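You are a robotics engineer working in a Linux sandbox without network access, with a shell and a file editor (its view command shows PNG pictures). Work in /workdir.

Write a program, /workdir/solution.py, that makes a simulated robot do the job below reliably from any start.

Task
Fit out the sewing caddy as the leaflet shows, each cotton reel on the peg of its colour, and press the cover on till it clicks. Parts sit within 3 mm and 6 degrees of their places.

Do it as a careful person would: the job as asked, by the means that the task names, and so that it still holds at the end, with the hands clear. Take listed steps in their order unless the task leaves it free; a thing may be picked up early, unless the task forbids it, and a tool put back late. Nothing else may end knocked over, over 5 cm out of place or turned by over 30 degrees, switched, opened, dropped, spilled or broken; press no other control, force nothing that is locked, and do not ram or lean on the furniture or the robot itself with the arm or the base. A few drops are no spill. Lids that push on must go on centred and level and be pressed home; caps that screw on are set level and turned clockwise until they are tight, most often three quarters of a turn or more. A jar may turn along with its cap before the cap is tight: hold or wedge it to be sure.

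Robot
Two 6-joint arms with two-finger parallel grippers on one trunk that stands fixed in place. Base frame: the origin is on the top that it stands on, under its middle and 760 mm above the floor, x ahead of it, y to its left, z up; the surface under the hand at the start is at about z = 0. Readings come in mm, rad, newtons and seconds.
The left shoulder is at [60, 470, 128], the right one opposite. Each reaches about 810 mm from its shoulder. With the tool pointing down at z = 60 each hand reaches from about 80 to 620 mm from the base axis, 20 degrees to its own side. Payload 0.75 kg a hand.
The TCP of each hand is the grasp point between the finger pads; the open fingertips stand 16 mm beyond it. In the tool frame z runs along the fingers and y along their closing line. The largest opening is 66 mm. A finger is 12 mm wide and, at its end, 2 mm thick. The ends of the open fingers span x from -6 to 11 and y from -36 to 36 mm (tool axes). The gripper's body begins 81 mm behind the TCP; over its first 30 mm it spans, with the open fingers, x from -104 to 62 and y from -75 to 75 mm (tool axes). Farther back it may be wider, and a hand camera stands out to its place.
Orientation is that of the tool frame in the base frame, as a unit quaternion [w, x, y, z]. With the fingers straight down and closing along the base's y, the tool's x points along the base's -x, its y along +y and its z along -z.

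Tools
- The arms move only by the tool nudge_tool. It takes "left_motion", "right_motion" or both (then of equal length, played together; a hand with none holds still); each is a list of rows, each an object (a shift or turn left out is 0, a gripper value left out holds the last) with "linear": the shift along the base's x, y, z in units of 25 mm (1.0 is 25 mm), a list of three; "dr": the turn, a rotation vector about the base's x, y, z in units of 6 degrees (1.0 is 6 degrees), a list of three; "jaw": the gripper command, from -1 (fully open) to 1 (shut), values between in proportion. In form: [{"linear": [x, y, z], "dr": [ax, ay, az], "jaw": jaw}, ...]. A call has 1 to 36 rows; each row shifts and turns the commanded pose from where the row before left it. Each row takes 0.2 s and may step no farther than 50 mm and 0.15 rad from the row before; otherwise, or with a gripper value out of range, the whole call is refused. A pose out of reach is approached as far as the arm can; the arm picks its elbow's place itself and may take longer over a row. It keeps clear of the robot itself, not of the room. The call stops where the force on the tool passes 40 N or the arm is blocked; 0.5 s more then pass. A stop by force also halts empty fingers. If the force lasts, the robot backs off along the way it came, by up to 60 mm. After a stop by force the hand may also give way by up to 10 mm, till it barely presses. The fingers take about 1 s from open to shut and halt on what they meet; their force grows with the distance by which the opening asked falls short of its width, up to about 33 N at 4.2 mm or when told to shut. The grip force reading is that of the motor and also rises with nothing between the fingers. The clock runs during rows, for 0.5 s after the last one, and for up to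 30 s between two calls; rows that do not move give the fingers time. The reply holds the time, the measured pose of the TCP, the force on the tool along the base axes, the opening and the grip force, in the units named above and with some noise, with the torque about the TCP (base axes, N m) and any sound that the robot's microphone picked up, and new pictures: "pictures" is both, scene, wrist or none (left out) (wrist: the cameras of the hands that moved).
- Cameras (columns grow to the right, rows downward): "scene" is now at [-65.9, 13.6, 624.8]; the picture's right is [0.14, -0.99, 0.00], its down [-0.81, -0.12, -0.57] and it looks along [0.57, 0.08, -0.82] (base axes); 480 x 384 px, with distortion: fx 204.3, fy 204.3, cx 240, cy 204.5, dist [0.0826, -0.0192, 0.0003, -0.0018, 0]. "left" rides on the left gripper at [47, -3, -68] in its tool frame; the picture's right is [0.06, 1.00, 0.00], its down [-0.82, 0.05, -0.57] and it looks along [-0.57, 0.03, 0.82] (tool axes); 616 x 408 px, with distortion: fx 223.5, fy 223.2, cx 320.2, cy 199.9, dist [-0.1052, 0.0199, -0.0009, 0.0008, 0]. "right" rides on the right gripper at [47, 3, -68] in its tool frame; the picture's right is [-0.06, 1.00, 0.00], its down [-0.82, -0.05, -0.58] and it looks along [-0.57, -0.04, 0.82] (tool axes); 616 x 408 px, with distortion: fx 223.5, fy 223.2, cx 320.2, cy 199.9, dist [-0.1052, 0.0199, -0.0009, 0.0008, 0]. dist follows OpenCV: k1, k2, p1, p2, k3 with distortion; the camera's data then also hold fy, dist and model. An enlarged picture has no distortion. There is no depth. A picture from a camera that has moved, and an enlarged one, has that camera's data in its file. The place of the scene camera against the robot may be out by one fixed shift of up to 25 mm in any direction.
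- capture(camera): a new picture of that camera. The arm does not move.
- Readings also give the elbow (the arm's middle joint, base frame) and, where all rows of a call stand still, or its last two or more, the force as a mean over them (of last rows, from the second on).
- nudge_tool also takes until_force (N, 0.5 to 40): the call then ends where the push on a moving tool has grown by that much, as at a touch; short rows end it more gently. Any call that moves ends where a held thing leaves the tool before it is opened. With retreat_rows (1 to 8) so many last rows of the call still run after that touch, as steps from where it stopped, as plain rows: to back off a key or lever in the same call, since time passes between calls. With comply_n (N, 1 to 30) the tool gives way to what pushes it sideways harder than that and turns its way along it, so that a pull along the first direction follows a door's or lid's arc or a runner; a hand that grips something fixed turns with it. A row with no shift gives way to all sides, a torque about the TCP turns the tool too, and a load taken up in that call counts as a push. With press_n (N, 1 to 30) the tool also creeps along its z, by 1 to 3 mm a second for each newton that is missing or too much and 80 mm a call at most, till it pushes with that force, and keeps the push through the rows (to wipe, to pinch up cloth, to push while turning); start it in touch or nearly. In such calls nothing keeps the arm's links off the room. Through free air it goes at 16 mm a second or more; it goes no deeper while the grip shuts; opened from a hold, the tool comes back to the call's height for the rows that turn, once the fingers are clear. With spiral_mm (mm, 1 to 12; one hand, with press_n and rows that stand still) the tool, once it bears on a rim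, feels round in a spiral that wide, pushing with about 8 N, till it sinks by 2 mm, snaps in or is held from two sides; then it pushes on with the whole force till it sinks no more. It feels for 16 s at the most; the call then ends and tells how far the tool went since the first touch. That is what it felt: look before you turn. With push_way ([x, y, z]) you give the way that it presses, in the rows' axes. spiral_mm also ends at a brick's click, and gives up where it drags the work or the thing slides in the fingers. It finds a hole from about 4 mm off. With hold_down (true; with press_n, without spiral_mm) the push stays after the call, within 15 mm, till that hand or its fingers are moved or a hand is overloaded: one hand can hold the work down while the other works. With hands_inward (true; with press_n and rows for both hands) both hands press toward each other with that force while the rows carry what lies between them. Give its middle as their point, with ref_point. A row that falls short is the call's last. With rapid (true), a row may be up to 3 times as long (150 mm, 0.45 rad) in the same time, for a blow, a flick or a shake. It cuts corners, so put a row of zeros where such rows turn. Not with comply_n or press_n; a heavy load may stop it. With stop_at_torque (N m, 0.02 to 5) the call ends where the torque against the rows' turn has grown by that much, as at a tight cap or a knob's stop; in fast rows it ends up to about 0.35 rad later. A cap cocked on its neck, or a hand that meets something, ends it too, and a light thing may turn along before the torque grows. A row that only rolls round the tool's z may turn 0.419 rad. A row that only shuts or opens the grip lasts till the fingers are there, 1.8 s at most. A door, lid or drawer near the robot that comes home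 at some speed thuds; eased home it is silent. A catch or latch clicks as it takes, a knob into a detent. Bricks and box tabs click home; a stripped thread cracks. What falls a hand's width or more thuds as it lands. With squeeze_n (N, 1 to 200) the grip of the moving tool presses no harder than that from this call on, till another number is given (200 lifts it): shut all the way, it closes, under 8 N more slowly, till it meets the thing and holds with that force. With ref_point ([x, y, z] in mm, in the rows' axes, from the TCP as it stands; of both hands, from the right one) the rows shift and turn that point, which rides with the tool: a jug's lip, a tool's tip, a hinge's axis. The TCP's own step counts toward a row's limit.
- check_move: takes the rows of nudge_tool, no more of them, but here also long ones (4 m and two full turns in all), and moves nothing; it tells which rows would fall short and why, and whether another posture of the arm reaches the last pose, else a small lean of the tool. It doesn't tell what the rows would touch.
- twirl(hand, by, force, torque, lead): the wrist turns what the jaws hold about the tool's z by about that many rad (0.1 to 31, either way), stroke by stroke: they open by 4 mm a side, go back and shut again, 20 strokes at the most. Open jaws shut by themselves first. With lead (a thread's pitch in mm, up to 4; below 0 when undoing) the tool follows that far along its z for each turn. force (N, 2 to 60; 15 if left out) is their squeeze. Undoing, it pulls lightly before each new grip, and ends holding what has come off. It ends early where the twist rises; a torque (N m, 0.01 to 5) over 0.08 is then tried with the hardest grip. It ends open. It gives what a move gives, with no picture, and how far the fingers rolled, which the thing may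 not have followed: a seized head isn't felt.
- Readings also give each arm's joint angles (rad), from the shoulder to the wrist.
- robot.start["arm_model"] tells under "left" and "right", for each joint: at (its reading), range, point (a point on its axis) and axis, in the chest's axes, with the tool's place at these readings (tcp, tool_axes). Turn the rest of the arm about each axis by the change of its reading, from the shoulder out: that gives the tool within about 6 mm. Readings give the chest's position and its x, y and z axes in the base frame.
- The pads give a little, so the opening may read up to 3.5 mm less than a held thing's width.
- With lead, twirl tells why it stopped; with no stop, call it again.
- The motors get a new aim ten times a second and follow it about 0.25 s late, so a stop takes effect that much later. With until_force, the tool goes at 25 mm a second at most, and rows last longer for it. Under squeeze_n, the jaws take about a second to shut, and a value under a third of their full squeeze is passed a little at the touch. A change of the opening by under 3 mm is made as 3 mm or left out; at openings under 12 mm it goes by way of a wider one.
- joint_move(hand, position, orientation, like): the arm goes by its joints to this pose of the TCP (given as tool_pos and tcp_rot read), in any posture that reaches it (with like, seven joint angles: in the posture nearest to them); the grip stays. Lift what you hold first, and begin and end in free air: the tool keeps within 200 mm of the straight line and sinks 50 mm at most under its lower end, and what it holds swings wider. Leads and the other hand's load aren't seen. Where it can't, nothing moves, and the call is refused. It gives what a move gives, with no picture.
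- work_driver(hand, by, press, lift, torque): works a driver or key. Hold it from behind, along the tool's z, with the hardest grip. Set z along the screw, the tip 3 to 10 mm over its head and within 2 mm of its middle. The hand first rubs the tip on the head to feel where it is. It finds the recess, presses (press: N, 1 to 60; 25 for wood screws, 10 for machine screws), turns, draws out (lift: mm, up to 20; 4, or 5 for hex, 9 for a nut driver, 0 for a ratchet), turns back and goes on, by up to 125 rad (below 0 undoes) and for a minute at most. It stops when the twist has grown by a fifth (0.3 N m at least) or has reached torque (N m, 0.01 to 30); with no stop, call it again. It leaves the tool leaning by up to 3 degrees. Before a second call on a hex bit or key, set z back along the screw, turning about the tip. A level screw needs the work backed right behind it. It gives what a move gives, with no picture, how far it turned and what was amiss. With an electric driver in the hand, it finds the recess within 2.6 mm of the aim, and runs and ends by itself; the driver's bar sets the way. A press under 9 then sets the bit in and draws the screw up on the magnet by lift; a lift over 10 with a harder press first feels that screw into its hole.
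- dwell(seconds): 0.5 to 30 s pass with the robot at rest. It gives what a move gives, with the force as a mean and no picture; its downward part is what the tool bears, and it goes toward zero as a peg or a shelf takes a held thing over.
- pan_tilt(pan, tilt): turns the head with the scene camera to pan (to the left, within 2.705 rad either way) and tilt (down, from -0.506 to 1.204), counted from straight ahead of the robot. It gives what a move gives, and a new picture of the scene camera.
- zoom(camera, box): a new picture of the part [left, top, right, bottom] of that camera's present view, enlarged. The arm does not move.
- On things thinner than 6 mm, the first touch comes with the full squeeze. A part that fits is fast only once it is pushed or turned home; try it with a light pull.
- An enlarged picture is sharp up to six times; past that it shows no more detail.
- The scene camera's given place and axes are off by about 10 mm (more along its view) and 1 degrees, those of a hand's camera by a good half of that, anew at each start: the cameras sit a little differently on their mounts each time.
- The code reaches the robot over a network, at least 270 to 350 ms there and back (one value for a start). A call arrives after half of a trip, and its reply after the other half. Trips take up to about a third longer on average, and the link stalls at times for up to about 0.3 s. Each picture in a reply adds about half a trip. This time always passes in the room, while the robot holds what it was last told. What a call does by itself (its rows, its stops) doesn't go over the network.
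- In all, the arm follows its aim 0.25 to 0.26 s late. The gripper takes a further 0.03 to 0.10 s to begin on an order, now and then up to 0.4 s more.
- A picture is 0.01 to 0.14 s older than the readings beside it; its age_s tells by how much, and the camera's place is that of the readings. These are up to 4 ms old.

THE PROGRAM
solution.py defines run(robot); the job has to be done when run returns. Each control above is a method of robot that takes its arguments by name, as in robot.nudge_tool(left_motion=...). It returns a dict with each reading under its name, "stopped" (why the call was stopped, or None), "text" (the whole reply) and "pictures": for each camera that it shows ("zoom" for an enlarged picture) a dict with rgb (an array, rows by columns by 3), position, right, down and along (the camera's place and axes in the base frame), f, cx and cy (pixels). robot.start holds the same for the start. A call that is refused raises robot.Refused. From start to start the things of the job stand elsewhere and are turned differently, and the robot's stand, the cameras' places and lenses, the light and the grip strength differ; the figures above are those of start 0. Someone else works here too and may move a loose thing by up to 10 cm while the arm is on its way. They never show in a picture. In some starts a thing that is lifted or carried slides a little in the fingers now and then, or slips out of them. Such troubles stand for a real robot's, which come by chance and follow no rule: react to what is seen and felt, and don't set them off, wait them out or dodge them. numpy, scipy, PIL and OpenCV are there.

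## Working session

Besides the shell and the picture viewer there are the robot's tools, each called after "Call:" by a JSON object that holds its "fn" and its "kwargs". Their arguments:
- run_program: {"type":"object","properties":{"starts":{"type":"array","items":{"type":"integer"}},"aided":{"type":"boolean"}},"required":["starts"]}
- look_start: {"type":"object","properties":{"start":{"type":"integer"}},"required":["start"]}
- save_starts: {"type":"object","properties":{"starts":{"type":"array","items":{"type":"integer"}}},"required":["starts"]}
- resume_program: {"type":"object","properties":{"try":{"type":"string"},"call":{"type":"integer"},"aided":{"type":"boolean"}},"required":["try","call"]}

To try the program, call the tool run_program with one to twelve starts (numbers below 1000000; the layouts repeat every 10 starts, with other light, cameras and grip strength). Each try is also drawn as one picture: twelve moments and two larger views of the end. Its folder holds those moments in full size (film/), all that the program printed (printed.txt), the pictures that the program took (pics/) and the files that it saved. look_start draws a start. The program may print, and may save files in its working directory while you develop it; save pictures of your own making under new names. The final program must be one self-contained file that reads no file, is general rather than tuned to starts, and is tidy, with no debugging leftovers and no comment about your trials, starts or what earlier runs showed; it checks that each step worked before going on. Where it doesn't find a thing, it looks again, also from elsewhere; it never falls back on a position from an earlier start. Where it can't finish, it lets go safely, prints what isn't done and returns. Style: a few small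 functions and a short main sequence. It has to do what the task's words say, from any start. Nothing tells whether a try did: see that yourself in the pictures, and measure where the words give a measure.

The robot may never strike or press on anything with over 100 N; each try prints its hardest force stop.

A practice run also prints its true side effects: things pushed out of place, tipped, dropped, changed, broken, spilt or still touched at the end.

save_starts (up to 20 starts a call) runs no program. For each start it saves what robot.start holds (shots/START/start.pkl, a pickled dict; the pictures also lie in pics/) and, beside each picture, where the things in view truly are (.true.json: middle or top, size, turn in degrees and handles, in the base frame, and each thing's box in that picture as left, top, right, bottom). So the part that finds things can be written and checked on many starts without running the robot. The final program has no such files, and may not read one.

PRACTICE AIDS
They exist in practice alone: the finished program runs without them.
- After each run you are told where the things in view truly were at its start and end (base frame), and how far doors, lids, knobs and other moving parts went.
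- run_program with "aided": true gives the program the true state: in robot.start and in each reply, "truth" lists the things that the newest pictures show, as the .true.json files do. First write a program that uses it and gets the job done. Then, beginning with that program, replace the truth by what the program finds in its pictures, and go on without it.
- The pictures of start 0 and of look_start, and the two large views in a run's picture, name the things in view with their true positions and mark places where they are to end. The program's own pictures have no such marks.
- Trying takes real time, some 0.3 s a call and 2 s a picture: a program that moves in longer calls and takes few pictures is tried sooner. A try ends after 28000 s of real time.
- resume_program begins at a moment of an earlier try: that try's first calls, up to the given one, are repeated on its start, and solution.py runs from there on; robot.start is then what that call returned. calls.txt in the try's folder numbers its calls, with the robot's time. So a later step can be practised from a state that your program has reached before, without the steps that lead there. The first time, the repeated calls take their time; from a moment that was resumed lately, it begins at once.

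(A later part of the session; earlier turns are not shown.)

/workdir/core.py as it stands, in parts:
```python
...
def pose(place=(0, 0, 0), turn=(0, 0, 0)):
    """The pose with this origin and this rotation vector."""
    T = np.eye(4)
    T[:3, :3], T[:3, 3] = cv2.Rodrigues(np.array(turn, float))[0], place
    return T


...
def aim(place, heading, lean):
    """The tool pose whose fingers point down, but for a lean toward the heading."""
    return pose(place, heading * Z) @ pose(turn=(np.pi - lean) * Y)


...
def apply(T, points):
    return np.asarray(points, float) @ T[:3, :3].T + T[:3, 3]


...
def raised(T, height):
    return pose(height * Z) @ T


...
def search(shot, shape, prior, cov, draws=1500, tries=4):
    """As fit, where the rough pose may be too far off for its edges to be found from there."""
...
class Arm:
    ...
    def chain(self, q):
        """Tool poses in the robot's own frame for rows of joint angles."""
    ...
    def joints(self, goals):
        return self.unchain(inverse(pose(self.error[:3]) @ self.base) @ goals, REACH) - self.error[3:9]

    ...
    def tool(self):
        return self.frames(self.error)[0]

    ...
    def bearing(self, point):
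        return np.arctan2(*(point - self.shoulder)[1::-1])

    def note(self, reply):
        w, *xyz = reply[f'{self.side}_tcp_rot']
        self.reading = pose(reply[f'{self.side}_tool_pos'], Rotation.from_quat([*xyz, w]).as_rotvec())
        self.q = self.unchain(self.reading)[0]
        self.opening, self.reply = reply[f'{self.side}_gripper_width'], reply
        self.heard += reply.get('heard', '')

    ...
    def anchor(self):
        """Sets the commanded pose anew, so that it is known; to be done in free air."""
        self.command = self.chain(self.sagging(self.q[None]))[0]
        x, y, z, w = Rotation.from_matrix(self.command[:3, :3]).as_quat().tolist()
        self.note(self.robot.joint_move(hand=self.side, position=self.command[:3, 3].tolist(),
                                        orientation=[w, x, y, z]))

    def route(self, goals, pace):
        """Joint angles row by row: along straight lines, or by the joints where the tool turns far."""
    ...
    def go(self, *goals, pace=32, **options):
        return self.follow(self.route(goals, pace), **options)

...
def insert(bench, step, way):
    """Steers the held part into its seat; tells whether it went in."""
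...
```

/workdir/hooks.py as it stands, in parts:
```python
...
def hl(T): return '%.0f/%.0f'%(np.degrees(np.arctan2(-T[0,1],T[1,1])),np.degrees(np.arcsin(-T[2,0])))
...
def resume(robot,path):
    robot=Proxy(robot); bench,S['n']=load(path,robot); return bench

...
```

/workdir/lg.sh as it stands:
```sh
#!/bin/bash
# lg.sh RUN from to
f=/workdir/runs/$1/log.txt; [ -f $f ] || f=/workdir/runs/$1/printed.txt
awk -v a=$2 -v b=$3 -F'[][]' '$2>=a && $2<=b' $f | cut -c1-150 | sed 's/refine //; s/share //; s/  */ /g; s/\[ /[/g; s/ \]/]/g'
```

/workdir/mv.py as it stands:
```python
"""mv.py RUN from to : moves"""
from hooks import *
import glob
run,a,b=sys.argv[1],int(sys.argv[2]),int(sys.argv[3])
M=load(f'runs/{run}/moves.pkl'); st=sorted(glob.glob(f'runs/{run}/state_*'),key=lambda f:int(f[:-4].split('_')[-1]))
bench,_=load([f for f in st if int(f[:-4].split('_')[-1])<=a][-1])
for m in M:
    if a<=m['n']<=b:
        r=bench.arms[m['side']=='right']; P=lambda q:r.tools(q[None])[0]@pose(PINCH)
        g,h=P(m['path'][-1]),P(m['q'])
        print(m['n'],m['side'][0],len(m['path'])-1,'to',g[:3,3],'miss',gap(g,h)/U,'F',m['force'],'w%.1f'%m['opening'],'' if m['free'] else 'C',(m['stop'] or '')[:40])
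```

```bash
cd /workdir; export OMP_NUM_THREADS=1 OPENBLAS_NUM_THREADS=1; cat > st.py <<'EOF'
"""st.py RUNPREFIX: odd in-hand measurements and entries"""
import sys,re,glob,numpy as np
from collections import defaultdict
num=lambda s:np.array([float(v) for v in re.findall(r'-?\d+\.?\d*',s)])
E=defaultdict(list); SH=defaultdict(list)
for run in sorted(sum((glob.glob(f'runs/{p}*') for p in sys.argv[1:]),[])):
    for l in open(run+'/log.txt'):
        if '== step' in l: kind=re.search(r'step \d+ (.*) t=',l)[1]; kind='reel' if kind.endswith('reel') else kind; k=0
        if 'in_hand' in l:
            d=num(re.search(r'\[([^\]]*)\] share',l)[1]); sh=float(re.search(r'share (\S+)',l)[1]); k+=1; SH[kind].append(sh)
            if np.linalg.norm(d[:3])>3 or np.linalg.norm(d[3:])>6 or sh<.5: print(run[-2:],l.split()[0],kind,k,d,sh)
        if 'entered' in l: E[kind].append(num(re.search(r'entered \[([^\]]*)\]',l)[1])[2])
for k in E: print(k,'share %.2f %.2f'%tuple(np.percentile(SH[k],(5,50))),np.sort(np.round(E[k]).astype(int)).tolist())
EOF
python3 st.py 025 026 | sed 's/  */ /g; s/, /,/g'
```

```text
30 [321] long divider 1 [-0.1 -3.6 -2.6 -1.2 0.2 0.1] 0.88
30 [663] cover 1 [-0.1 -0.1 -1.7 0.7 0.1 0.6] 0.36
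30 [667] cover 2 [-0.5 1.2 -0.7 1.1 0.7 0. ] 0.37
30 [679] cover 3 [ 0.2 0.1 0.1 0.3 -0.3 -0.1] 0.43
31 [581] cover 1 [-0.4 0.6 0.5 0.5 0.4 0. ] 0.33
31 [585] cover 2 [ 0.1 0.8 -1. 0.6 -0.1 0.2] 0.38
31 [596] cover 3 [-0.3 0.1 -0.5 -0. 0.5 -0.2] 0.45
32 [353] short divider 2 [-2.3 -0.3 2. -0.3 0.4 -0.4] 0.76
32 [539] bobbin 1 [-0.6 0.1 -0.2 0.1 10.2 -0.3] 0.86
33 [288] short divider 1 [-2.7 -0.1 2.7 -0.3 0.3 -0.6] 0.93
36 [310] long divider 1 [-0.4 -3.1 -6.8 -0.3 0.3 0.3] 0.56
36 [354] needle wheel 1 [-0.6 0.2 -3.7 0.2 -0.2 -0.4] 0.85
36 [513] bobbin 3 [-3.2 1.8 -3.9 2.7 4.6 -0.1] 0.13
36 [513] bobbin 4 [ 0.5 -0.1 12.4 -14.3 -27. 0.2] 0.33
36 [517] bobbin 5 [-0.6 0.3 0.6 2.4 1.1 0.4] 0.37
36 [517] bobbin 6 [-1.3 0.8 1. 5.5 4.1 -0.5] 0.41
36 [575] bobbin 3 [0. 0. 0. 0. 0. 0.] 0.0
36 [575] bobbin 4 [ -1.7 -0.9 6.8 -3. -11.8 0.6] 0.57
36 [579] bobbin 5 [ -7.8 -0.4 1.5 0.5 -11.1 -1.1] 0.3
36 [579] bobbin 6 [ -4.8 0.5 -1. -1.1 -29.9 -1.7] 0.29
36 [589] bobbin 7 [-0.2 0.2 -2.1 -1.2 9.4 1. ] 0.41
36 [589] bobbin 8 [ 6.3 1.7 -9.8 1.5 22.8 -3.6] 0.84
37 [308] short divider 6 [-1.8 -0.1 0. -0.6 11.5 -0.2] 0.76
37 [320] short divider 8 [-1.7 -0.1 -0.2 -0.9 12. -0.3] 0.73
38 [292] short divider 2 [ 0.3 0. -3.5 -0. 0. -0. ] 0.89
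38 [320] long divider 1 [-0.3 -3.4 -3.6 -0.5 0. 0.2] 0.87
39 [608] thimble 1 [-1.5 2.4 2.5 8. 5.4 0.3] 0.82
reel rack share 0.74 0.81 [2,2,2,2,2,2,3,3,6,7]
reel share 0.66 0.71 [-2,-1,-1,-1,-1,-1,-1,-1,-1,0,0,0,0,0,0,0,0,0,0,0,1,1,1,1,1,1,1,1,1,1,1,1,1,2,2,2,2,2,2,2,2,2,2,2,2,3,3,3,3,3,4,4,4,6,7,7]
short divider share 0.73 0.85 [0,0,0,0,1,1,1,2,2,2,2,2,2,2,2,2,3,5,6,6,7,8,8,9,9]
long divider share 0.72 0.85 [0,1,1,1,1,1,1,2,2,2,2,2,3,3,3,3,3,4,4,5,9,10]
needle wheel share 0.79 0.86 [3,3,3,3,3,3,3,3,4,4]
pin cushion share 0.60 0.68 [3,3,3,3,3,3,3,4,4,7]
tape measure share 0.84 0.87 [3,3,3,3,3,3,3,3,4,4,6,8,8]
chalk pencil share 0.69 0.73 [-1,0,0,0,1,2,3,4,9]
needle case share 0.75 0.80 [-1,0,0,1,1,1,2,2]
thimble share 0.81 0.86 [-2,-1,-1,0,0,0,2,2]
bobbin share 0.32 0.77 [-2,-2,-1,-1,0,0,0,0,0,1,2,2,3,3,3,4,5,5,6,6,6,6,6,8]
cover share 0.36 0.68 [0,1,2,2,2,3,4,5]
```

```bash
cd /workdir; export OMP_NUM_THREADS=1 OPENBLAS_NUM_THREADS=1; f(){ ./lg.sh $1 $2 $3 | sed 's/long divider//; s/short divider//; s/in_hand<look_at_seat//; s/agree.*//' | grep -v "calib False"; }; f 026_start34 318 400; python3 mv.py 026_start34 322 400 | grep " C "; echo; f 026_start37 256 336
```

```text
[319]  [-0.1 -0.1 -0.2 0.1 0.1 -0.] 0.99 n 97 at [197.9 1.7 26.4] axis [-0. 0.1] 
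[322] settled in 2 [-0.9 0. 0.5] yaw -0.4 
[323] grip 0.0 -> 1.8 F33 moved [0.3 -0. 0.1]
[328]  [-0.3 -1.6 -1.7 -0.1 -0.1 0.2] 0.85 n 326 at [29.3 -4.6 99.5] axis [-0. 0.3] 
[332]  [0.1 0.3 0.6 0.1 -0. 0.] 0.83 n 310 at [29.7 1.3 56.7] axis [-0. 0.1] 
[337] settled in 5 [-0.1 -0.3 -0.5] yaw 0.1 
[338] entered [0.2 -2.4 3.3] F [-1.1 1.1 0.5]
[342]  [-0.2 -0.7 -0. -3.8 0.4 0.] 0.85 n 322 at [31.8 -4.4 41.8] axis [-0.1 5.3] 
[347]  [0.1 -0. 0.1 0. -0.3 -0.1] 0.87 n 332 at [29.6 0.3 56.9] axis [-0.2 -0.1] 
[348] settled in 1 [-0.3 -0.2 -1.3] yaw 0.1 
[349] entered [0.4 -1.8 4.6] F [-3.4 5.3 0.9]
[353]  [-0.1 -0.6 0.4 -3.7 0.5 0.6] 0.88 n 337 at [33.1 -5.1 42.] axis [-0.2 5.4] 
[358]  [0.2 -0.2 -0.1 0.1 -0.6 -0.6] 0.87 n 341 at [29.9 -0.7 57.8] axis [-0.7 0.4] 
[359] settled in 1 [-0.2 0.5 -0.3] yaw 0.0 
[360] entered [-0.4 -0.2 2.2] F [-4.5 6.5 1.2]
[364]  [-0.3 -0.4 0.2 -4. 1.2 -0.1] 0.90 n 354 at [30.9 -0.5 39.9] axis [1.1 4.5] 
[369]  [0.3 0.1 0.3 -0. -1.1 0.1] 0.90 n 350 at [28.2 -0.7 57.4] axis [-0.8 0.] 
[370] settled in 1 [0.5 0.3 -0.4] yaw -0.2 
[371] entered [1.9 -3.1 9.7] F [-5.2 7.8 4.7]
[376]  [0. 0. -0. 0.4 -0.1 0.] 0.89 n 355 at [32.5 -2. 54.9] axis [-0.3 -0.3] 
[377] settled in 1 [-0.3 -0.2 -0.2] yaw -0.1 
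[378] entered [0.5 -1.4 8.6] F [-2.9 5.5 4.5]
[383]  [0. 0. 0.1 -0.2 -0.1 -0.] 0.89 n 355 at [30.4 -0.6 54.9] axis [-0.2 -0.1] 
[385] settled in 2 [-0.2 0.1 0.2] yaw 0.1 
[386] entered [-0.8 -0.6 3.4] F [2.8 -3.7 0.3]
[390]  [0. 0. -0.1 -0.1 -0.5 -0.] 0.86 n 333 at [30.3 -0.9 31.1] axis [-0.6 0.2] 
[391] grip 8.0 -> 7.6 F0 moved [0.1 -2.4 0.2]
[393]  [-0.1 -0.3 1.3 0.1 -0. -0.1] 0.98 n 98 at [30.5 -0.3 31.8] axis [-0. -0.1] 
[393] == step 10 needle wheel t=606
[393] plan l0.4 -45/-3>-45/-5 at [-95.3 422.8 14.4] tilt 3
[395] needle wheel [-0. 0.1 0.4 -0.1 -0. 0.] 0.85 n 199 at [-94.6 426.2 8.7] axis [-0. 0.1] 
[395] plan l0.3 -45/-5>-45/-5 at [-94.6 426.2 8.7] tilt 0
[397] needle wheel [0.1 0.2 -0.5 0.1 0.1 -0.] 0.96 n 235 at [-94.5 426.4 8.2] axis [0. -0.] 
[400] settled in 2 [-1.2 0. -0.9] yaw 0.2 
338 l 2 to [30.8  1.4 52.8] miss [ 0.2 -2.1  3.3 -0.7 -0.   0. ] F [-1.1, 1.1, 0.5] w1.8 C 
339 l 3 to [30.7  1.6 36.8] miss [ 0.7 -3.8 14.9 -1.5 -0.5  0.4] F [-2.7, 4.0, 10.7] w1.8 C 
343 l 2 to [32.1 -1.8 67.7] miss [-2.   1.5 -2.4  0.3  0.2  0. ] F [-0.6, 1.6, -1.6] w1.8 C 
349 l 2 to [31.   1.1 52.9] miss [ 0.4 -1.5  4.6 -0.6 -0.1  0.1] F [-3.4, 5.3, 0.9] w1.8 C 
350 l 3 to [30.9  1.6 36.9] miss [ 1.6 -4.  14.8 -1.5 -0.3  0.4] F [-3.5, 6.2, 12.0] w1.8 C 
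354 l 2 to [33.3 -2.7 67.3] miss [ 0.1 -1.7 -2.1 -0.   0.3  0.3] F [2.9, -4.5, -1.1] w1.8 C 
360 l 2 to [31.   1.5 52.6] miss [-0.3 -0.2  2.2 -0.2  0.1  0.1] F [-4.5, 6.5, 1.2] w1.8 C 
361 l 3 to [31.   1.9 36.6] miss [ 0.2 -0.4 12.9 -0.3 -0.   0.1] F [-5.1, 11.0, 14.8] w1.9 C 
365 l 3 to [31.8  1.8 67.4] miss [-0.5 -0.7 -2.5  0.2  0.2  0. ] F [2.4, -3.3, -0.7] w1.8 C 
371 l 2 to [31.7  0.9 52.6] miss [ 1.6 -2.5  9.7 -1.1 -0.7 -0. ] F [-5.2, 7.8, 4.7] w1.8 C 
372 l 1 to [33.3 -1.7 67.6] miss [ 2.6 -3.4  1.3 -0.5 -0.3  0. ] F [4.6, -5.6, 0.5] w1.8 C 
378 l 2 to [31.8  0.5 52.5] miss [ 0.3 -1.1  8.6 -0.7 -0.5 -0.1] F [-2.9, 5.5, 4.5] w1.8 C 
379 l 1 to [32.1 -0.6 67.5] miss [ 1.3 -1.9 -0.3 -0.2 -0.   0. ] F [4.2, -4.7, 0.5] w1.8 C 
386 l 2 to [31.8  0.8 52.4] miss [-0.8 -0.5  3.4 -0.2 -0.1  0.1] F [2.8, -3.7, 0.3] w1.8 C 
387 l 3 to [31.7  1.2 36.4] miss [-1.1 -1.2  4.6 -0.  -0.1  0. ] F [-2.7, 2.8, 1.1] w1.8 C 

[260] settled in 4 [-0.9 -0.4 -1.4] yaw 0.4 
[261] grip 0.0 -> 2.1 F29 moved [-1. -0. 0.1]
[266]  [1.9 -0.2 0.5 0.2 -1. 0.1] 0.73 n 125 at [-31.3 40.9 104.5] axis [-0.8 -0.1] 
[270]  [0.3 -0. -0.1 0.1 -0.1 0.] 0.77 n 132 at [-32.9 43.1 61.4] axis [-0.2 -0.3] 
[278] settled in 8 [-0.1 -0.5 1.] yaw -0.1 
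[279] entered [0.8 1.3 7.7] F [-0.4 -6.5 1.5]
[284]  [0. -0. -0. 0. 0.4 0.] 0.78 n 134 at [-32.7 42.2 54.1] axis [0.2 0.2] 
[286] settled in 2 [0.2 -0.3 0.4] yaw -0.3 
[287] entered [0.8 1.4 7.8] F [0.8 -3.6 2.5]
[292]  [0.1 -0. -0.1 -0.1 0.2 -0.1] 0.78 n 132 at [-31.2 43.3 54.1] axis [-0.1 0.1] 
[293] settled in 1 [-0.3 -0.3 -1.1] yaw -0.2 
[294] entered [-0.1 0.9 7.3] F [-0.2 0.8 2.2]
[299]  [-0. 0. -0.1 0.1 0.3 0.2] 0.78 n 133 at [-33. 41.1 57.3] axis [0.5 -0.1] 
[303] settled in 4 [-0.2 -0.5 -1.1] yaw -0.0 
[304] entered [1.8 1.5 6.4] F [0.3 2.2 4.6]
[308]  [-1.8 -0.1 0. -0.6 11.5 -0.2] 0.76 n 144 at [-28.8 43.4 40.] axis [10.4 -0.1] 
[313]  [-0.2 0.1 0. 0.6 0.2 0.2] 0.82 n 165 at [-32. 42.4 54.2] axis [0.1 -0.2] 
[315] settled in 2 [0. -0. 0.8] yaw 0.1 
[316] entered [1. 0.8 6.1] F [-1.2 -7.6 2.2]
[320]  [-1.7 -0.1 -0.2 -0.9 12. -0.3] 0.73 n 161 at [-29.3 43.6 40.5] axis [10.8 0.3] 
[325]  [-0.6 0.2 0.2 0.4 0.2 0.1] 0.69 n 146 at [-33.2 43.7 60.1] axis [0.1 -0.6] 
[328] settled in 3 [-0.1 0.4 -1.] yaw 0.0 
[329] entered [2. -0.4 1.] F [0.9 1.9 1.1]
[333]  [1.9 -0.2 -0.1 0.3 -1.2 0.6] 0.66 n 120 at [-27.8 42. 30.5] axis [-1.5 -0.3] 
[334] grip 8.0 -> 8.3 F0 moved [0.6 0. 0.7]
[336]  [0.5 -0. -0.1 0.2 0. -0.2] 0.74 n 68 at [-30.5 42.5 30.4] axis [0. -0.2] 
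[336] == step 8  t=507
[336] plan l0.7 -90/25>-0/25 at [229.3 75.4 26.7] tilt 6
```

```bash
cd /workdir; cp solution.py wrapper.py; sed -n 652,666p runs/026_start37/calls.txt | tr '\n' ';'; cat > solution.py <<'EOF'
import sys; sys.path.insert(0,'/workdir')
from hooks import *
def run(robot):
    bench=resume(robot,'/workdir/runs/026_start37/state_18_651.pkl'); r=bench.robot; arm=bench.arms[1]
    arm.note(r.dwell(seconds=.5)); np.set_printoptions(precision=2)
    print('q',arm.q,arm.tool[:3,3],arm.shoulder,hl(arm.tool))
    c=r.check_move(right_motion=[{'linear':[0,0,1]},{'linear':[0,0,2]},{'linear':[3,0,0]}]); print({k:v for k,v in c.items() if k!='pictures'})
    c=r.check_move(right_motion=[{'linear':[0,0,-1]},{'linear':[-2,-2,0]}]); print(c['text'])
    arm.anchor(); print('anchored',arm.q)
    print(arm.go(raised(arm.tool,60),pace=16),arm.q,arm.tool[:3,3]); arm.anchor()
    heading = arm.bearing(apply(arm.base, arm.root * [1, 1.2, 1] + 300 * X))
    rest = aim(apply(pose(arm.shoulder, heading * Z), [270, 0, 170]), heading, 0)
    print(arm.route([raised(arm.tool, max(230 - arm.tool[2, 3], 0)), rest],32)[::3])
    print(arm.go(raised(arm.tool, max(230 - arm.tool[2, 3], 0)), rest),arm.q,arm.tool[:3,3])
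    q=arm.joints(rest)[0]; T=arm.chain(q)[0]; x,y,z,w=Rotation.from_matrix(T[:3,:3]).as_quat().tolist()
    arm.note(r.joint_move(hand='right',position=T[:3,3].tolist(),orientation=[w,x,y,z],like=np.insert(q,2,0).tolist())); print(q,arm.q,arm.reply['right_joint angles'])
EOF
```

```text
652 973.6 s nudge_tool;653 975.4 s nudge_tool;654 975.6 s zoom;655 984.6 s joint_move;656 986.6 s nudge_tool;657 987.6 s joint_move;658 988.8 s nudge_tool;659 991.1 s nudge_tool;660 992.1 s joint_move;661 993.3 s nudge_tool;662 994.3 s nudge_tool;663 995.3 s joint_move;664 996.2 s nudge_tool;665 997.2 s joint_move;666 998.2 s nudge_tool;
```

Call:
{"fn": "resume_program", "kwargs": {"try": "026_start37", "call": 654}}

```text
start 37: the program ran to its end; ended at 988 s after 9 calls; force stops 0; side effects: none; picture: runs/027_start37/film.png
truly, at the start (base frame, mm): reel rack middle [458.0, 15.0, 35.0], turned -90.0 degrees; red cotton reel middle [442.0, 192.0, 29.0], turned -90.0 degrees; orange cotton reel middle [508.0, 174.0, 29.0], turned -41.0 degrees; yellow cotton reel middle [375.0, 192.0, 29.0], turned -90.0 degrees; green cotton reel middle [586.0, 302.0, 12.0], turned -90.0 degrees; blue cotton reel middle [406.0, 388.0, 20.0], turned 49.0 degrees; purple cotton reel middle [457.0, 273.0, 29.0], turned 123.0 degrees; long divider middle [510.0, 15.0, 27.0], turned -90.0 degrees; short divider middle [540.0, 90.0, 27.0], turned -90.0 degrees; short divider middle [540.0, -60.0, 27.0], turned -90.0 degrees; needle wheel middle [158.0, 182.0, 9.0], turned 3.0 degrees; tape measure middle [245.0, 192.0, 18.0], turned -90.0 degrees; pin cushion middle [375.0, 252.0, 25.0], turned -90.0 degrees; brass thimble middle [245.0, 252.0, 20.0], turned -90.0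 degrees; white bobbin middle [231.0, 347.0, 11.0], turned 51.0 degrees; white bobbin middle [310.0, 252.0, 15.0], turned -90.0 degrees
truly, at the end (base frame, mm): reel rack middle [372.0, 14.0, 31.0], turned -90.0 degrees; red cotton reel middle [375.0, 114.0, 41.0], turned -104.0 degrees; orange cotton reel middle [375.0, 74.0, 41.0], turned -85.0 degrees; yellow cotton reel middle [375.0, 34.0, 41.0], turned -118.0 degrees; green cotton reel middle [375.0, -6.0, 41.0], turned 51.0 degrees; blue cotton reel middle [376.0, -46.0, 41.0], turned -10.0 degrees; purple cotton reel middle [375.0, -86.0, 41.0], turned 62.0 degrees; long divider middle [342.0, 14.0, 31.0], turned -90.0 degrees; short divider middle [282.0, -27.0, 31.0], turned 0.0 degrees; short divider middle [282.0, 57.0, 31.0], turned 180.0 degrees; needle wheel middle [263.0, 99.0, 28.0], turned 32.0 degrees; tape measure middle [262.0, -70.0, 28.0], turned -91.0 degrees; pin cushion middle [262.0, 14.0, 35.0], turned 166.0 degrees; brass thimble middle [315.0, 99.0, 30.0], turned -104.0 degrees; white bobbin middle [231.0, 347.0, 11.0], turned 52.0 degrees; white bobbin middle [314.0, -71.0, 37.0], turned -104.0 degrees
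q [-1.01  0.43  1.77  0.08  1.99  2.9 ] [-116.22 -278.43   97.26] [-253.77 -488.01  128.48] -133/55
{'stopped': None, 'text': 'right hand would fall short: row 3 (row 3: joint 5 at its end (1 is at the shoulder); short by 77.0 mm and 0.0 rad; no clear posture reaches the last pose from here; it does with the tool turned by [0.227, -0.052, -0.105] rad about the base axes)', 'right hand would fall short': 'row 3 (row 3: joint 5 at its end (1 is at the shoulder); short by 77.0 mm and 0.0 rad; no clear posture reaches the last pose from here; it does with the tool turned by [0.227, -0.052, -0.105] rad about the base axes)'}
every row is in reach
anchored [-1.01  0.43  1.77  0.08  1.99  2.9 ]
None [-1.01  0.34  1.7   0.07  2.16  2.9 ] [-116.64 -277.75  156.13]
[[-1.01  0.34  1.7   0.07  2.16  2.9 ]
 [-1.01  0.25  1.56  0.07  2.38  2.89]
 [-0.9   0.21  1.56  0.07  2.34  2.64]
 [-0.8   0.16  1.55  0.07  2.3   2.4 ]
 [-0.69  0.12  1.55  0.07  2.26  2.17]
 [-0.59  0.08  1.55  0.08  2.22  1.93]
 [-0.49  0.04  1.55  0.08  2.18  1.7 ]
 [-0.39 -0.01  1.55  0.08  2.13  1.47]
 [-0.29 -0.05  1.55  0.08  2.09  1.24]
 [-0.19 -0.09  1.56  0.08  2.04  1.02]
 [-0.1  -0.13  1.57  0.08  1.99  0.79]
 [-0.   -0.17  1.58  0.08  1.94  0.57]
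 [ 0.1  -0.21  1.6   0.09  1.88  0.34]
 [ 0.19 -0.25  1.61  0.09  1.82  0.12]]
the arm fell short [-0.83  0.19  1.81 -0.09  2.14  2.57] [-121.54 -306.87  178.64]
[ 0.23 -0.27  1.62  0.09  1.8   0.04] [ 0.22 -0.25  1.64  0.09  1.81  0.05] [-0.22, -0.246, 0.0, 1.639, -0.086, 1.808, -0.052]
```

```bash
cd /workdir; ls; wc -l src/*.py; cat build.sh; cat wrapper.py
```

```text
__pycache__
ba.py
ba1.py
ba2.py
ba3.py
ba4.py
build.sh
core.py
dev.py
dm.py
dt.py
e.py
ed.py
hooks.py
kin.py
lg.sh
mont.py
mv.py
old.py
old2.py
ov.py
pics
pv.py
rect.py
runs
shots
sm.py
solution.py
src
src_026
st.py
start0
sv.py
t1.py
t10.py
t11.py
t12.py
t13.py
t14.py
t15.py
t16.py
t17.py
t18.py
t19.py
t2.py
t20.py
t21.py
t22.py
t23.py
t24.py
t25.py
t26.py
t27.py
t28.py
t29.py
t3.py
t30.py
t31.py
t32.py
t33.py
t34.py
t35.py
t36.py
t37.py
t38.py
t39.py
t4.py
t40.py
t41.py
t42.py
t43.py
t44.py
t45.py
t46.py
t47.py
t48.py
t5.py
t6.py
t7.py
t8.py
t9.py
tools.py
v
vis.py
wrapper.py
   74 src/00_head.py
   97 src/10_shape.py
  132 src/20_things.py
  200 src/30_vision.py
  191 src/35_find.py
  291 src/40_arm.py
   82 src/50_setup.py
  115 src/55_plan.py
  115 src/60_bench.py
  197 src/70_handle.py
   51 src/90_main.py
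 1545 total
#!/bin/bash
# builds core.py (everything but dev hooks) and solution.py
cd /workdir; cat src/[0-9]*.py > core.py
import sys; sys.path.insert(0,'/workdir')
import hooks
def run(robot): hooks.main(robot)
```

```bash
cd /workdir; cat src/00_head.py src/10_shape.py src/20_things.py
```

```text
"""Fit out the sewing caddy as its leaflet shows and press the cover on.

Every thing is known by its shape and colours, and is placed in the pictures by fitting the
edges of that shape. The caddy is the common reference: the scene camera and both arms are
calibrated on it, and a held part is steered home by looking at part and caddy together.
Units are mm, rad and N. Poses are 4 x 4 matrices in the caddy's frame: its origin lies on
the desk under the middle of the tray, and its x runs from the wells to the reels.
"""
import itertools
from collections import namedtuple

import cv2
import numpy as np
from scipy.spatial.transform import Rotation

X, Y, Z = np.eye(3)
DEG = np.pi / 180


# ---------------------------------------------------------------- poses

def pose(place=(0, 0, 0), turn=(0, 0, 0)):
    """The pose with this origin and this rotation vector."""
    T = np.eye(4)
    T[:3, :3], T[:3, 3] = cv2.Rodrigues(np.array(turn, float))[0], place
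    return T


def poses(places, turns):
    """An array of poses from their origins and a Rotation that holds as many turns."""
    T = np.tile(np.eye(4), (len(turns), 1, 1))
    T[:, :3, :3], T[:, :3, 3] = turns.as_matrix(), places
    return T


def aim(place, heading, lean):
    """The tool pose whose fingers point down, but for a lean toward the heading."""
    return pose(place, heading * Z) @ pose(turn=(np.pi - lean) * Y)


def inverse(T):
    return np.linalg.inv(T)


def apply(T, points):
    return np.asarray(points, float) @ T[:3, :3].T + T[:3, 3]


def unit(v):
    return v / (np.linalg.norm(v, axis=-1, keepdims=True) + 1e-12)


def moved(T, step):
    """T shifted by step[:3] and turned about its own origin by step[3:], both in fixed axes."""
    out = pose(turn=step[3:]) @ T
    out[:3, 3] = T[:3, 3] + step[:3]
    return out


def raised(T, height):
    return pose(height * Z) @ T


def gap(A, B):
    """The step that moves pose A to pose B."""
    turn = Rotation.from_matrix(B[:3, :3] @ A[:3, :3].T).as_rotvec()
    return np.r_[B[:3, 3] - A[:3, 3], turn]


def spread(*sigmas):
    """Covariance of a pose from three spreads in mm and three in degrees."""
    return np.diag((np.array(sigmas, float) * [1, 1, 1, DEG, DEG, DEG]) ** 2)


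# ---------------------------------------------------------------- shapes

# Hue, hue tolerance, least and most saturation. Where two faces meet, the earlier colour
# names the edge. 'light' is brighter than what lies beside it and 'dark' darker; 'grey' and
# 'any' take whatever edge there is; 'none' only hides what lies behind it.
COLOURS = {
    'red': (1, 9, .56, 2), 'orange': (24, 7, .64, 2), 'yellow': (51, 6, .62, 2),
    'green': (131, 18, .38, 2), 'blue': (223, 8, .52, 2), 'purple': (269, 14, .4, 2),
    'pink': (337, 11, .26, .58), 'rose': (0, 10, .16, .66), 'brass': (45, 6, .48, .86),
    'gold': (39, 8, .5, .9), 'brown': (24, 6.5, .36, .78), 'wood': (33, 8, .28, .58), 'sky': (195, 25, .17, .55),
    'tray': (207, 11, .45, 2), 'dark': (0, 999, -1, 2), 'white': (0, 999, -1, .24),
    'light': (0, 999, -1, .24), 'grey': (0, 999, -1, .27), 'steel': (0, 999, -1, .42), 'any': (0, 999, -1, 2),
    'none': (0, -999, -1, 2)}
NAMES = list(COLOURS)
RANGES = np.array(list(COLOURS.values()), np.float32)
DARK, WHITE, LIGHT, GREY, STEEL, ANY, NONE = range(len(NAMES) - 7, len(NAMES))


def loft(rings, colours):
    """Coloured quads between closed rings that run anticlockwise, listed from the top down."""
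    rings = np.array(rings, float)
    ahead = np.roll(rings, -1, axis=1)
    quads = np.stack([rings[:-1], rings[1:], ahead[1:], ahead[:-1]], axis=2)
    return [(q, NAMES.index(c)) for band, c in zip(quads, colours.split()) for q in band]


def lathe(profile, colours, at=(0, 0), sides=24):
    """A round body from its (radius, height) profile."""
    a = np.arange(sides) * 2 * np.pi / sides
    ring = np.c_[np.cos(a), np.sin(a), 0 * a] * (1 + 2.5 / sides ** 2)
    return loft([ring * r + [*at, z] for r, z in profile], colours)


def oblong(half_x, half_y, corner, z, at=(0, 0)):
    """A ring in the form of a rectangle with round corners."""
    points = []
    for k, (sx, sy) in enumerate(((1, 1), (-1, 1), (-1, -1), (1, -1))):
        a = (k + np.linspace(0, 1, 4)) * np.pi / 2
        middle = np.array([sx * (half_x - corner), sy * (half_y - corner)])
        arc = middle + corner * np.c_[np.cos(a), np.sin(a)]
        side = -2 * middle * ((1, 0), (0, 1))[k % 2]
        points += [*arc, *(arc[-1] + side * t for t in np.arange(1, 6) / 6)]
    return np.c_[np.array(points) + at, np.full(len(points), z)]


def block(half_x, half_y, corner, low, high, colours, at=(0, 0)):
    """A closed block; the colours are those of its top, sides and bottom."""
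    return loft([oblong(s * half_x, s * half_y, s * corner, z, at)
                 for s, z in ((0, high), (1, high), (1, low), (0, low))], colours)


class Shape:
    """A coloured surface, with sample points along its edges and spots on its faces."""

    def __init__(self, faces, spacing=3.0, origin=(0, 0, 0)):
        self.quads = np.array([q for q, _ in faces]) - origin
        self.colour = np.array([c for _, c in faces] + [NONE])
        self.centre = self.quads.mean(axis=1)
        cross = np.cross(self.quads[:, 2] - self.quads[:, 0], self.quads[:, 3] - self.quads[:, 1])
        self.normal = unit(cross)
        corners = [[tuple(p) for p in q] for q in self.quads.round(3).tolist()]
        owner = {(a, b): i for i, q in enumerate(corners)
                 for a, b in zip(q, q[1:] + q[:1]) if a != b}
        rows = []
        for (a, b), i in owner.items():
            j = owner.get((b, a), -1)
            a, b = np.array(a), np.array(b)
            if self.colour[i] == NONE:
                continue
            convex = j < 0 or (self.centre[j] - a) @ self.normal[i] < -1e-3
            if convex or self.colour[i] < self.colour[j] or self.normal[i] @ self.normal[j] < .8:
                n = int(np.linalg.norm(b - a) / spacing) + 1
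                rows += [(*(a + (b - a) * (k + .5) / n), *unit(b - a), i, j, convex)
                         for k in range(n)]
        rows = np.array(rows).reshape(-1, 9)
        self.point, self.tangent = rows[:, :3], rows[:, 3:6]
        self.face, self.other, self.convex = rows[:, 6:].astype(int).T
        area = np.linalg.norm(cross, axis=1) * (self.colour[:-1] < ANY)
        random = np.random.default_rng(0)
        self.spot_face = random.choice(len(area), 600, p=area / area.sum())
        u, v = random.random((2, 600, 1))
        a, b, c, d = self.quads[self.spot_face].transpose(1, 0, 2)
        self.spot = (a + u * (b - a)) * (1 - v) + (d + u * (c - d)) * v

    def facing(self, eye):
        return ((eye - self.centre) * self.normal).sum(axis=1) > 0

    def edges(self, eye, creases=False):
        """Points, tangents and colours of the outlines, colour borders and creases seen from eye."""
        front = np.r_[self.facing(eye), False]
        mine, others = self.colour[self.face], self.colour[self.other]
        sharp = (self.normal[self.face] * self.normal[self.other]).sum(axis=1) < .8
        crease = creases & sharp & (mine == others) & (self.face < self.other) & front[self.other]
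        seen = front[self.face] & (crease | np.where(front[self.other], mine < others, self.convex > 0))
        return self.point[seen], self.tangent[seen], np.where(crease, ANY, mine)[seen]


# ---------------------------------------------------------------- the things of the job

RAINBOW = ('red', 'orange', 'yellow', 'green', 'blue', 'purple')
PEGS = {c: (4.1, 100 - 40 * i) for i, c in enumerate(RAINBOW)}
WELLS = {'red': (-50, 85), 'pink': (-50, 0), 'yellow': (-50, -85)}
CUPS = {'brown': (0, 17), 'white': (0, -17)}
POST, SPINDLE, PINS = (2, 85), (2, -85), ((59.6, 80), (59.6, -40))


def tray_faces():
    """The tray about its middle, with heights counted from the desk."""
    walls = ((0, 0, 0, 13), (87.5, 127.5, 5.5, 13), (87.5, 127.5, 5.5, 34), (90.1, 130, 8, 34),
             (90.1, 130, 8, 20.8), (93.8, 134, 11.4, 20.8), (93.8, 134, 11.4, 11.3))
    faces = loft([oblong(*wall) for wall in walls], 'tray ' * 6)
    for colour, at in WELLS.items():
        faces += lathe([(0, 19), (22.9, 19), (23.8, 19), (23.8, 23.7), (26.4, 23.7), (26.4, 13)],
                       f'{colour} none none any none', at, 32)
    for colour, at in CUPS.items():
        faces += lathe([(0, 13), (8.1, 13), (8.1, 28.8), (11.2, 28.8), (11.2, 13)],
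                       f'none none {colour} {colour}', at)
    for at, tip, radius, top, pad in ((POST, 3.5, 5.5, 33, 11), (SPINDLE, 1.2, 2.5, 59, 9)):
        faces += lathe([(0, top), (tip, top), (radius, top - 2.6), (radius, 18.9), (pad, 18.9), (pad, 13)],
                       'white white white any none', at)
    for at in PINS:
        faces += lathe([(0, 21.1), (1.3, 21.1), (2.55, 18.6), (2.55, 13)], 'white ' * 3, at, 12)
    return faces


def rack_faces():
    faces = block(22.85, 117.8, 3.8, 0, 7.9, 'light light none')
    for colour, (x, y) in PEGS.items():
        faces += lathe([(0, 35.5), (1.6, 35.5), (3, 33), (3, 7.9)], f'{colour} ' * 3, (x, y), 16)
        faces += lathe([(0, 8), (5.45, 8)], colour, (-15.3, y), 16)
    for _, y in PINS:
        faces += lathe([(0, 8), (3.6, 8)], 'dark', (0, y), 12)
    return faces


def divider_faces(half):
    along = np.linspace(20, half - 3, half // 25)
    side = [*((y, 0) for y in along), (half, 3), (half, 22), *((y, 22) for y in along[::-1]), (15, 35)]
    outline = np.array(side + [(-y, z) for y, z in side[::-1]])
    core = np.c_[outline[:, 0] * .9, np.full(len(outline), 11)]
    return loft([np.insert(ring, 0, x, axis=1) for x, ring in ((1.5, core), (1.5, outline), (-1.5, outline), (-1.5, core))],
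                'grey ' * 3)


def cover_faces():
    shoulder = [(8.6 * (1 - np.sin(a)), 51.9 + 8.6 * np.cos(a)) for a in np.linspace(0, np.pi / 2, 4)]
    rings = [oblong(94 - inset, 133.2 - inset, 11 - inset, z) for inset, z in shoulder + [(0, 0)]]
    faces = loft([oblong(0, 0, 0, 60.5), *rings], 'any ' * 5) + block(6.8, 49.6, 2, 75, 81.9, 'tray ' * 3)
    for side in (1, -1):
        faces += block(24.7, 1, .4, 0, 23.1, 'tray ' * 3, (0, 135.3 * side))
        faces += block(6.8, 5.6, 2, 60.5, 75, 'none tray none', (0, 44 * side))
    return faces


def reel_faces(colour):
    half = [(0, 34), (3.5, 34), (3.5, 40), (4.95, 40), (11.25, 40), (12.5, 40), (12.5, 37.55), (12.1, 37.55)]
    colours = f'none none white {colour} white white none'.split()
    return lathe(half + [(r, 40 - z) for r, z in half[::-1]], ' '.join([*colours, colour, *colours[::-1]]))


def disc_faces(colour, top, colours):
    return lathe(top + [(21.5, 16.1), (23, 14.5), (23, 1), (22, 0), (0, 0)], colours + f' {colour}' * 5, sides=32)


def cushion_faces():
    dome = [(21.1 * np.sin(a) ** .87, 14.3 + 17.4 * np.cos(a) ** .87) for a in np.linspace(0, 1.57, 7)]
    return lathe(dome + [(23, 13.6), (23, 1), (22, 0), (0, 0)], 'pink ' * 6 + 'wood ' * 4, sides=32)


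CHALK = lathe([(0, 58), (2, 58), (7.5, 44), (7.5, 2.8), (5.5, 0), (0, 0)], 'sky sky white white white')
CASE = lathe([(0, 56), (5.8, 56), (7.5, 54), (7.5, 30.1), (7.5, 25.9), (7.5, 2), (5.8, 0), (0, 0)],
             'brown brown brown gold brown brown brown')
THIMBLE = lathe([(0, 22), (6.02, 22), (7.82, 18.85), (9, 3.5), (9.6, 2), (9.1, 0), (0, 0)], 'brass ' * 5 + 'any')
BOBBIN = lathe([(0, 12), (3, 12), (10.3, 12), (10.3, 10.9), (9.4, 10.9), (9.4, 1.1), (10.3, 1.1),
                (10.3, 0), (3, 0), (0, 0)], 'dark steel steel none grey none steel steel dark')


class Kind:
    """A kind of part. Its origin is its middle; heights are given from its foot."""

    def __init__(self, name, faces, width, grip, mark, turns=24, foot=0, tips=(0,), least=.08):
        corners = np.array([quad for quad, _ in faces]).reshape(-1, 3)
        self.half = abs(corners).max(axis=0) * [1, 1, .5]
        self.name, self.width, self.foot, self.round = name, width, foot, turns > 2
        self.shape = Shape(faces, 2.5 if self.round else 4, self.half[2] * Z)
        self.heading, self.least = np.pi / 2 * (turns == 2), least if self.round else .4
        self.outline = len(self.shape.edges(np.array([400., 0, 400]))[0])
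        self.grip = np.array(grip) - self.half[2] * Z
        self.mark = (NAMES.index(mark[0]), mark[1], (mark[2] - self.half[2]) * Z)
        self.turns = np.array([pose(turn=2 * np.pi * k / turns * Z) for k in range(turns)])
        self.ends = [pose(turn=tip * DEG * Y) for tip in tips]

    def seat(self, at, foot, turn=0):
        return pose((*at, foot + self.half[2]), turn * Z)

    def depth(self, T):
        """How far its lowest point lies under its middle in pose T."""
        return -(self.shape.quads @ T[2, :3]).min()


TRAY = Shape(tray_faces(), 5)
RACK = Kind('reel rack', rack_faces(), 46, (4.1, 0, 22), ('light', 23, 7.9), turns=1, foot=17.4)
REELS = {c: Kind(f'{c} reel', reel_faces(c), 25, (0, 0, 26), (c, 12, 20), tips=(0, 180)) for c in RAINBOW}
SHORT = Kind('short divider', divider_faces(57), 3, (0, 0, 27), ('grey', 1.5, 22), turns=2, foot=9.4, tips=(0, 6, -6))
LONG = Kind('long divider', divider_faces(126), 3, (0, 0, 27), ('grey', 1.5, 22), turns=2, foot=9.4)
WHEEL = Kind('needle wheel', disc_faces('red', [(0, 16.3), (4, 16.3), (20, 16.3)], 'red rose'), 46, (0, 0, 11), ('rose', 18, 16))
CUSHION = Kind('pin cushion', cushion_faces(), 46, (0, 0, 11), ('pink', 18, 22))
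TAPE = Kind('tape measure', disc_faces('yellow', [(0, 17.1), (7, 17.1), (7, 16.1)], 'white white'), 46, (0, 0, 11), ('yellow', 20, 10))
PENCIL = Kind('chalk pencil', CHALK, 15, (0, 0, 37), ('sky', 5, 49), least=.14)
NEEDLES = Kind('needle case', CASE, 15, (0, 0, 38), ('brown', 8, 28), tips=(0, 180), least=.15)
THIMBLE = Kind('thimble', THIMBLE, 17, (0, 0, 11), ('brass', 8, 11))
BOBBIN = Kind('bobbin', BOBBIN, 20, (0, 0, 7), ('grey', 9, 6), tips=(0, 180), least=.24)
COVER = Kind('cover', cover_faces(), 13.6, (0, 0, 75), ('tray', 6.8, 81.9), turns=2, foot=9.4)

# A step of the leaflet: the part, where it belongs, and how far it goes into or onto its holder.
Step = namedtuple('Step', 'kind seat depth')
RACK_SEAT = RACK.seat((59.6, 0), 13)
LEAFLET = [
    Step(RACK, RACK_SEAT, 8.1),
    *(Step(REELS[c], REELS[c].seat((59.6 + x, y), 21), 27.6) for c, (x, y) in PEGS.items()),
    *(Step(SHORT, SHORT.seat((-31, y), 13, np.pi / 2), 21) for y in (42.5, -42.5)),
    Step(LONG, LONG.seat((30.6, 0), 13), 21),
    *(Step(kind, kind.seat(WELLS[c], 19), 4.7) for kind, c in zip((WHEEL, CUSHION, TAPE), WELLS)),
    *(Step(kind, kind.seat(CUPS[c], 13), 15.8) for kind, c in ((PENCIL, 'white'), (NEEDLES, 'brown'))),
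    Step(THIMBLE, THIMBLE.seat(POST, 19), 14),
    *(Step(BOBBIN, BOBBIN.seat(SPINDLE, foot), 59 - foot) for foot in (19, 31, 43)),
    Step(COVER, COVER.seat((0, 0), 23), 11)]
```

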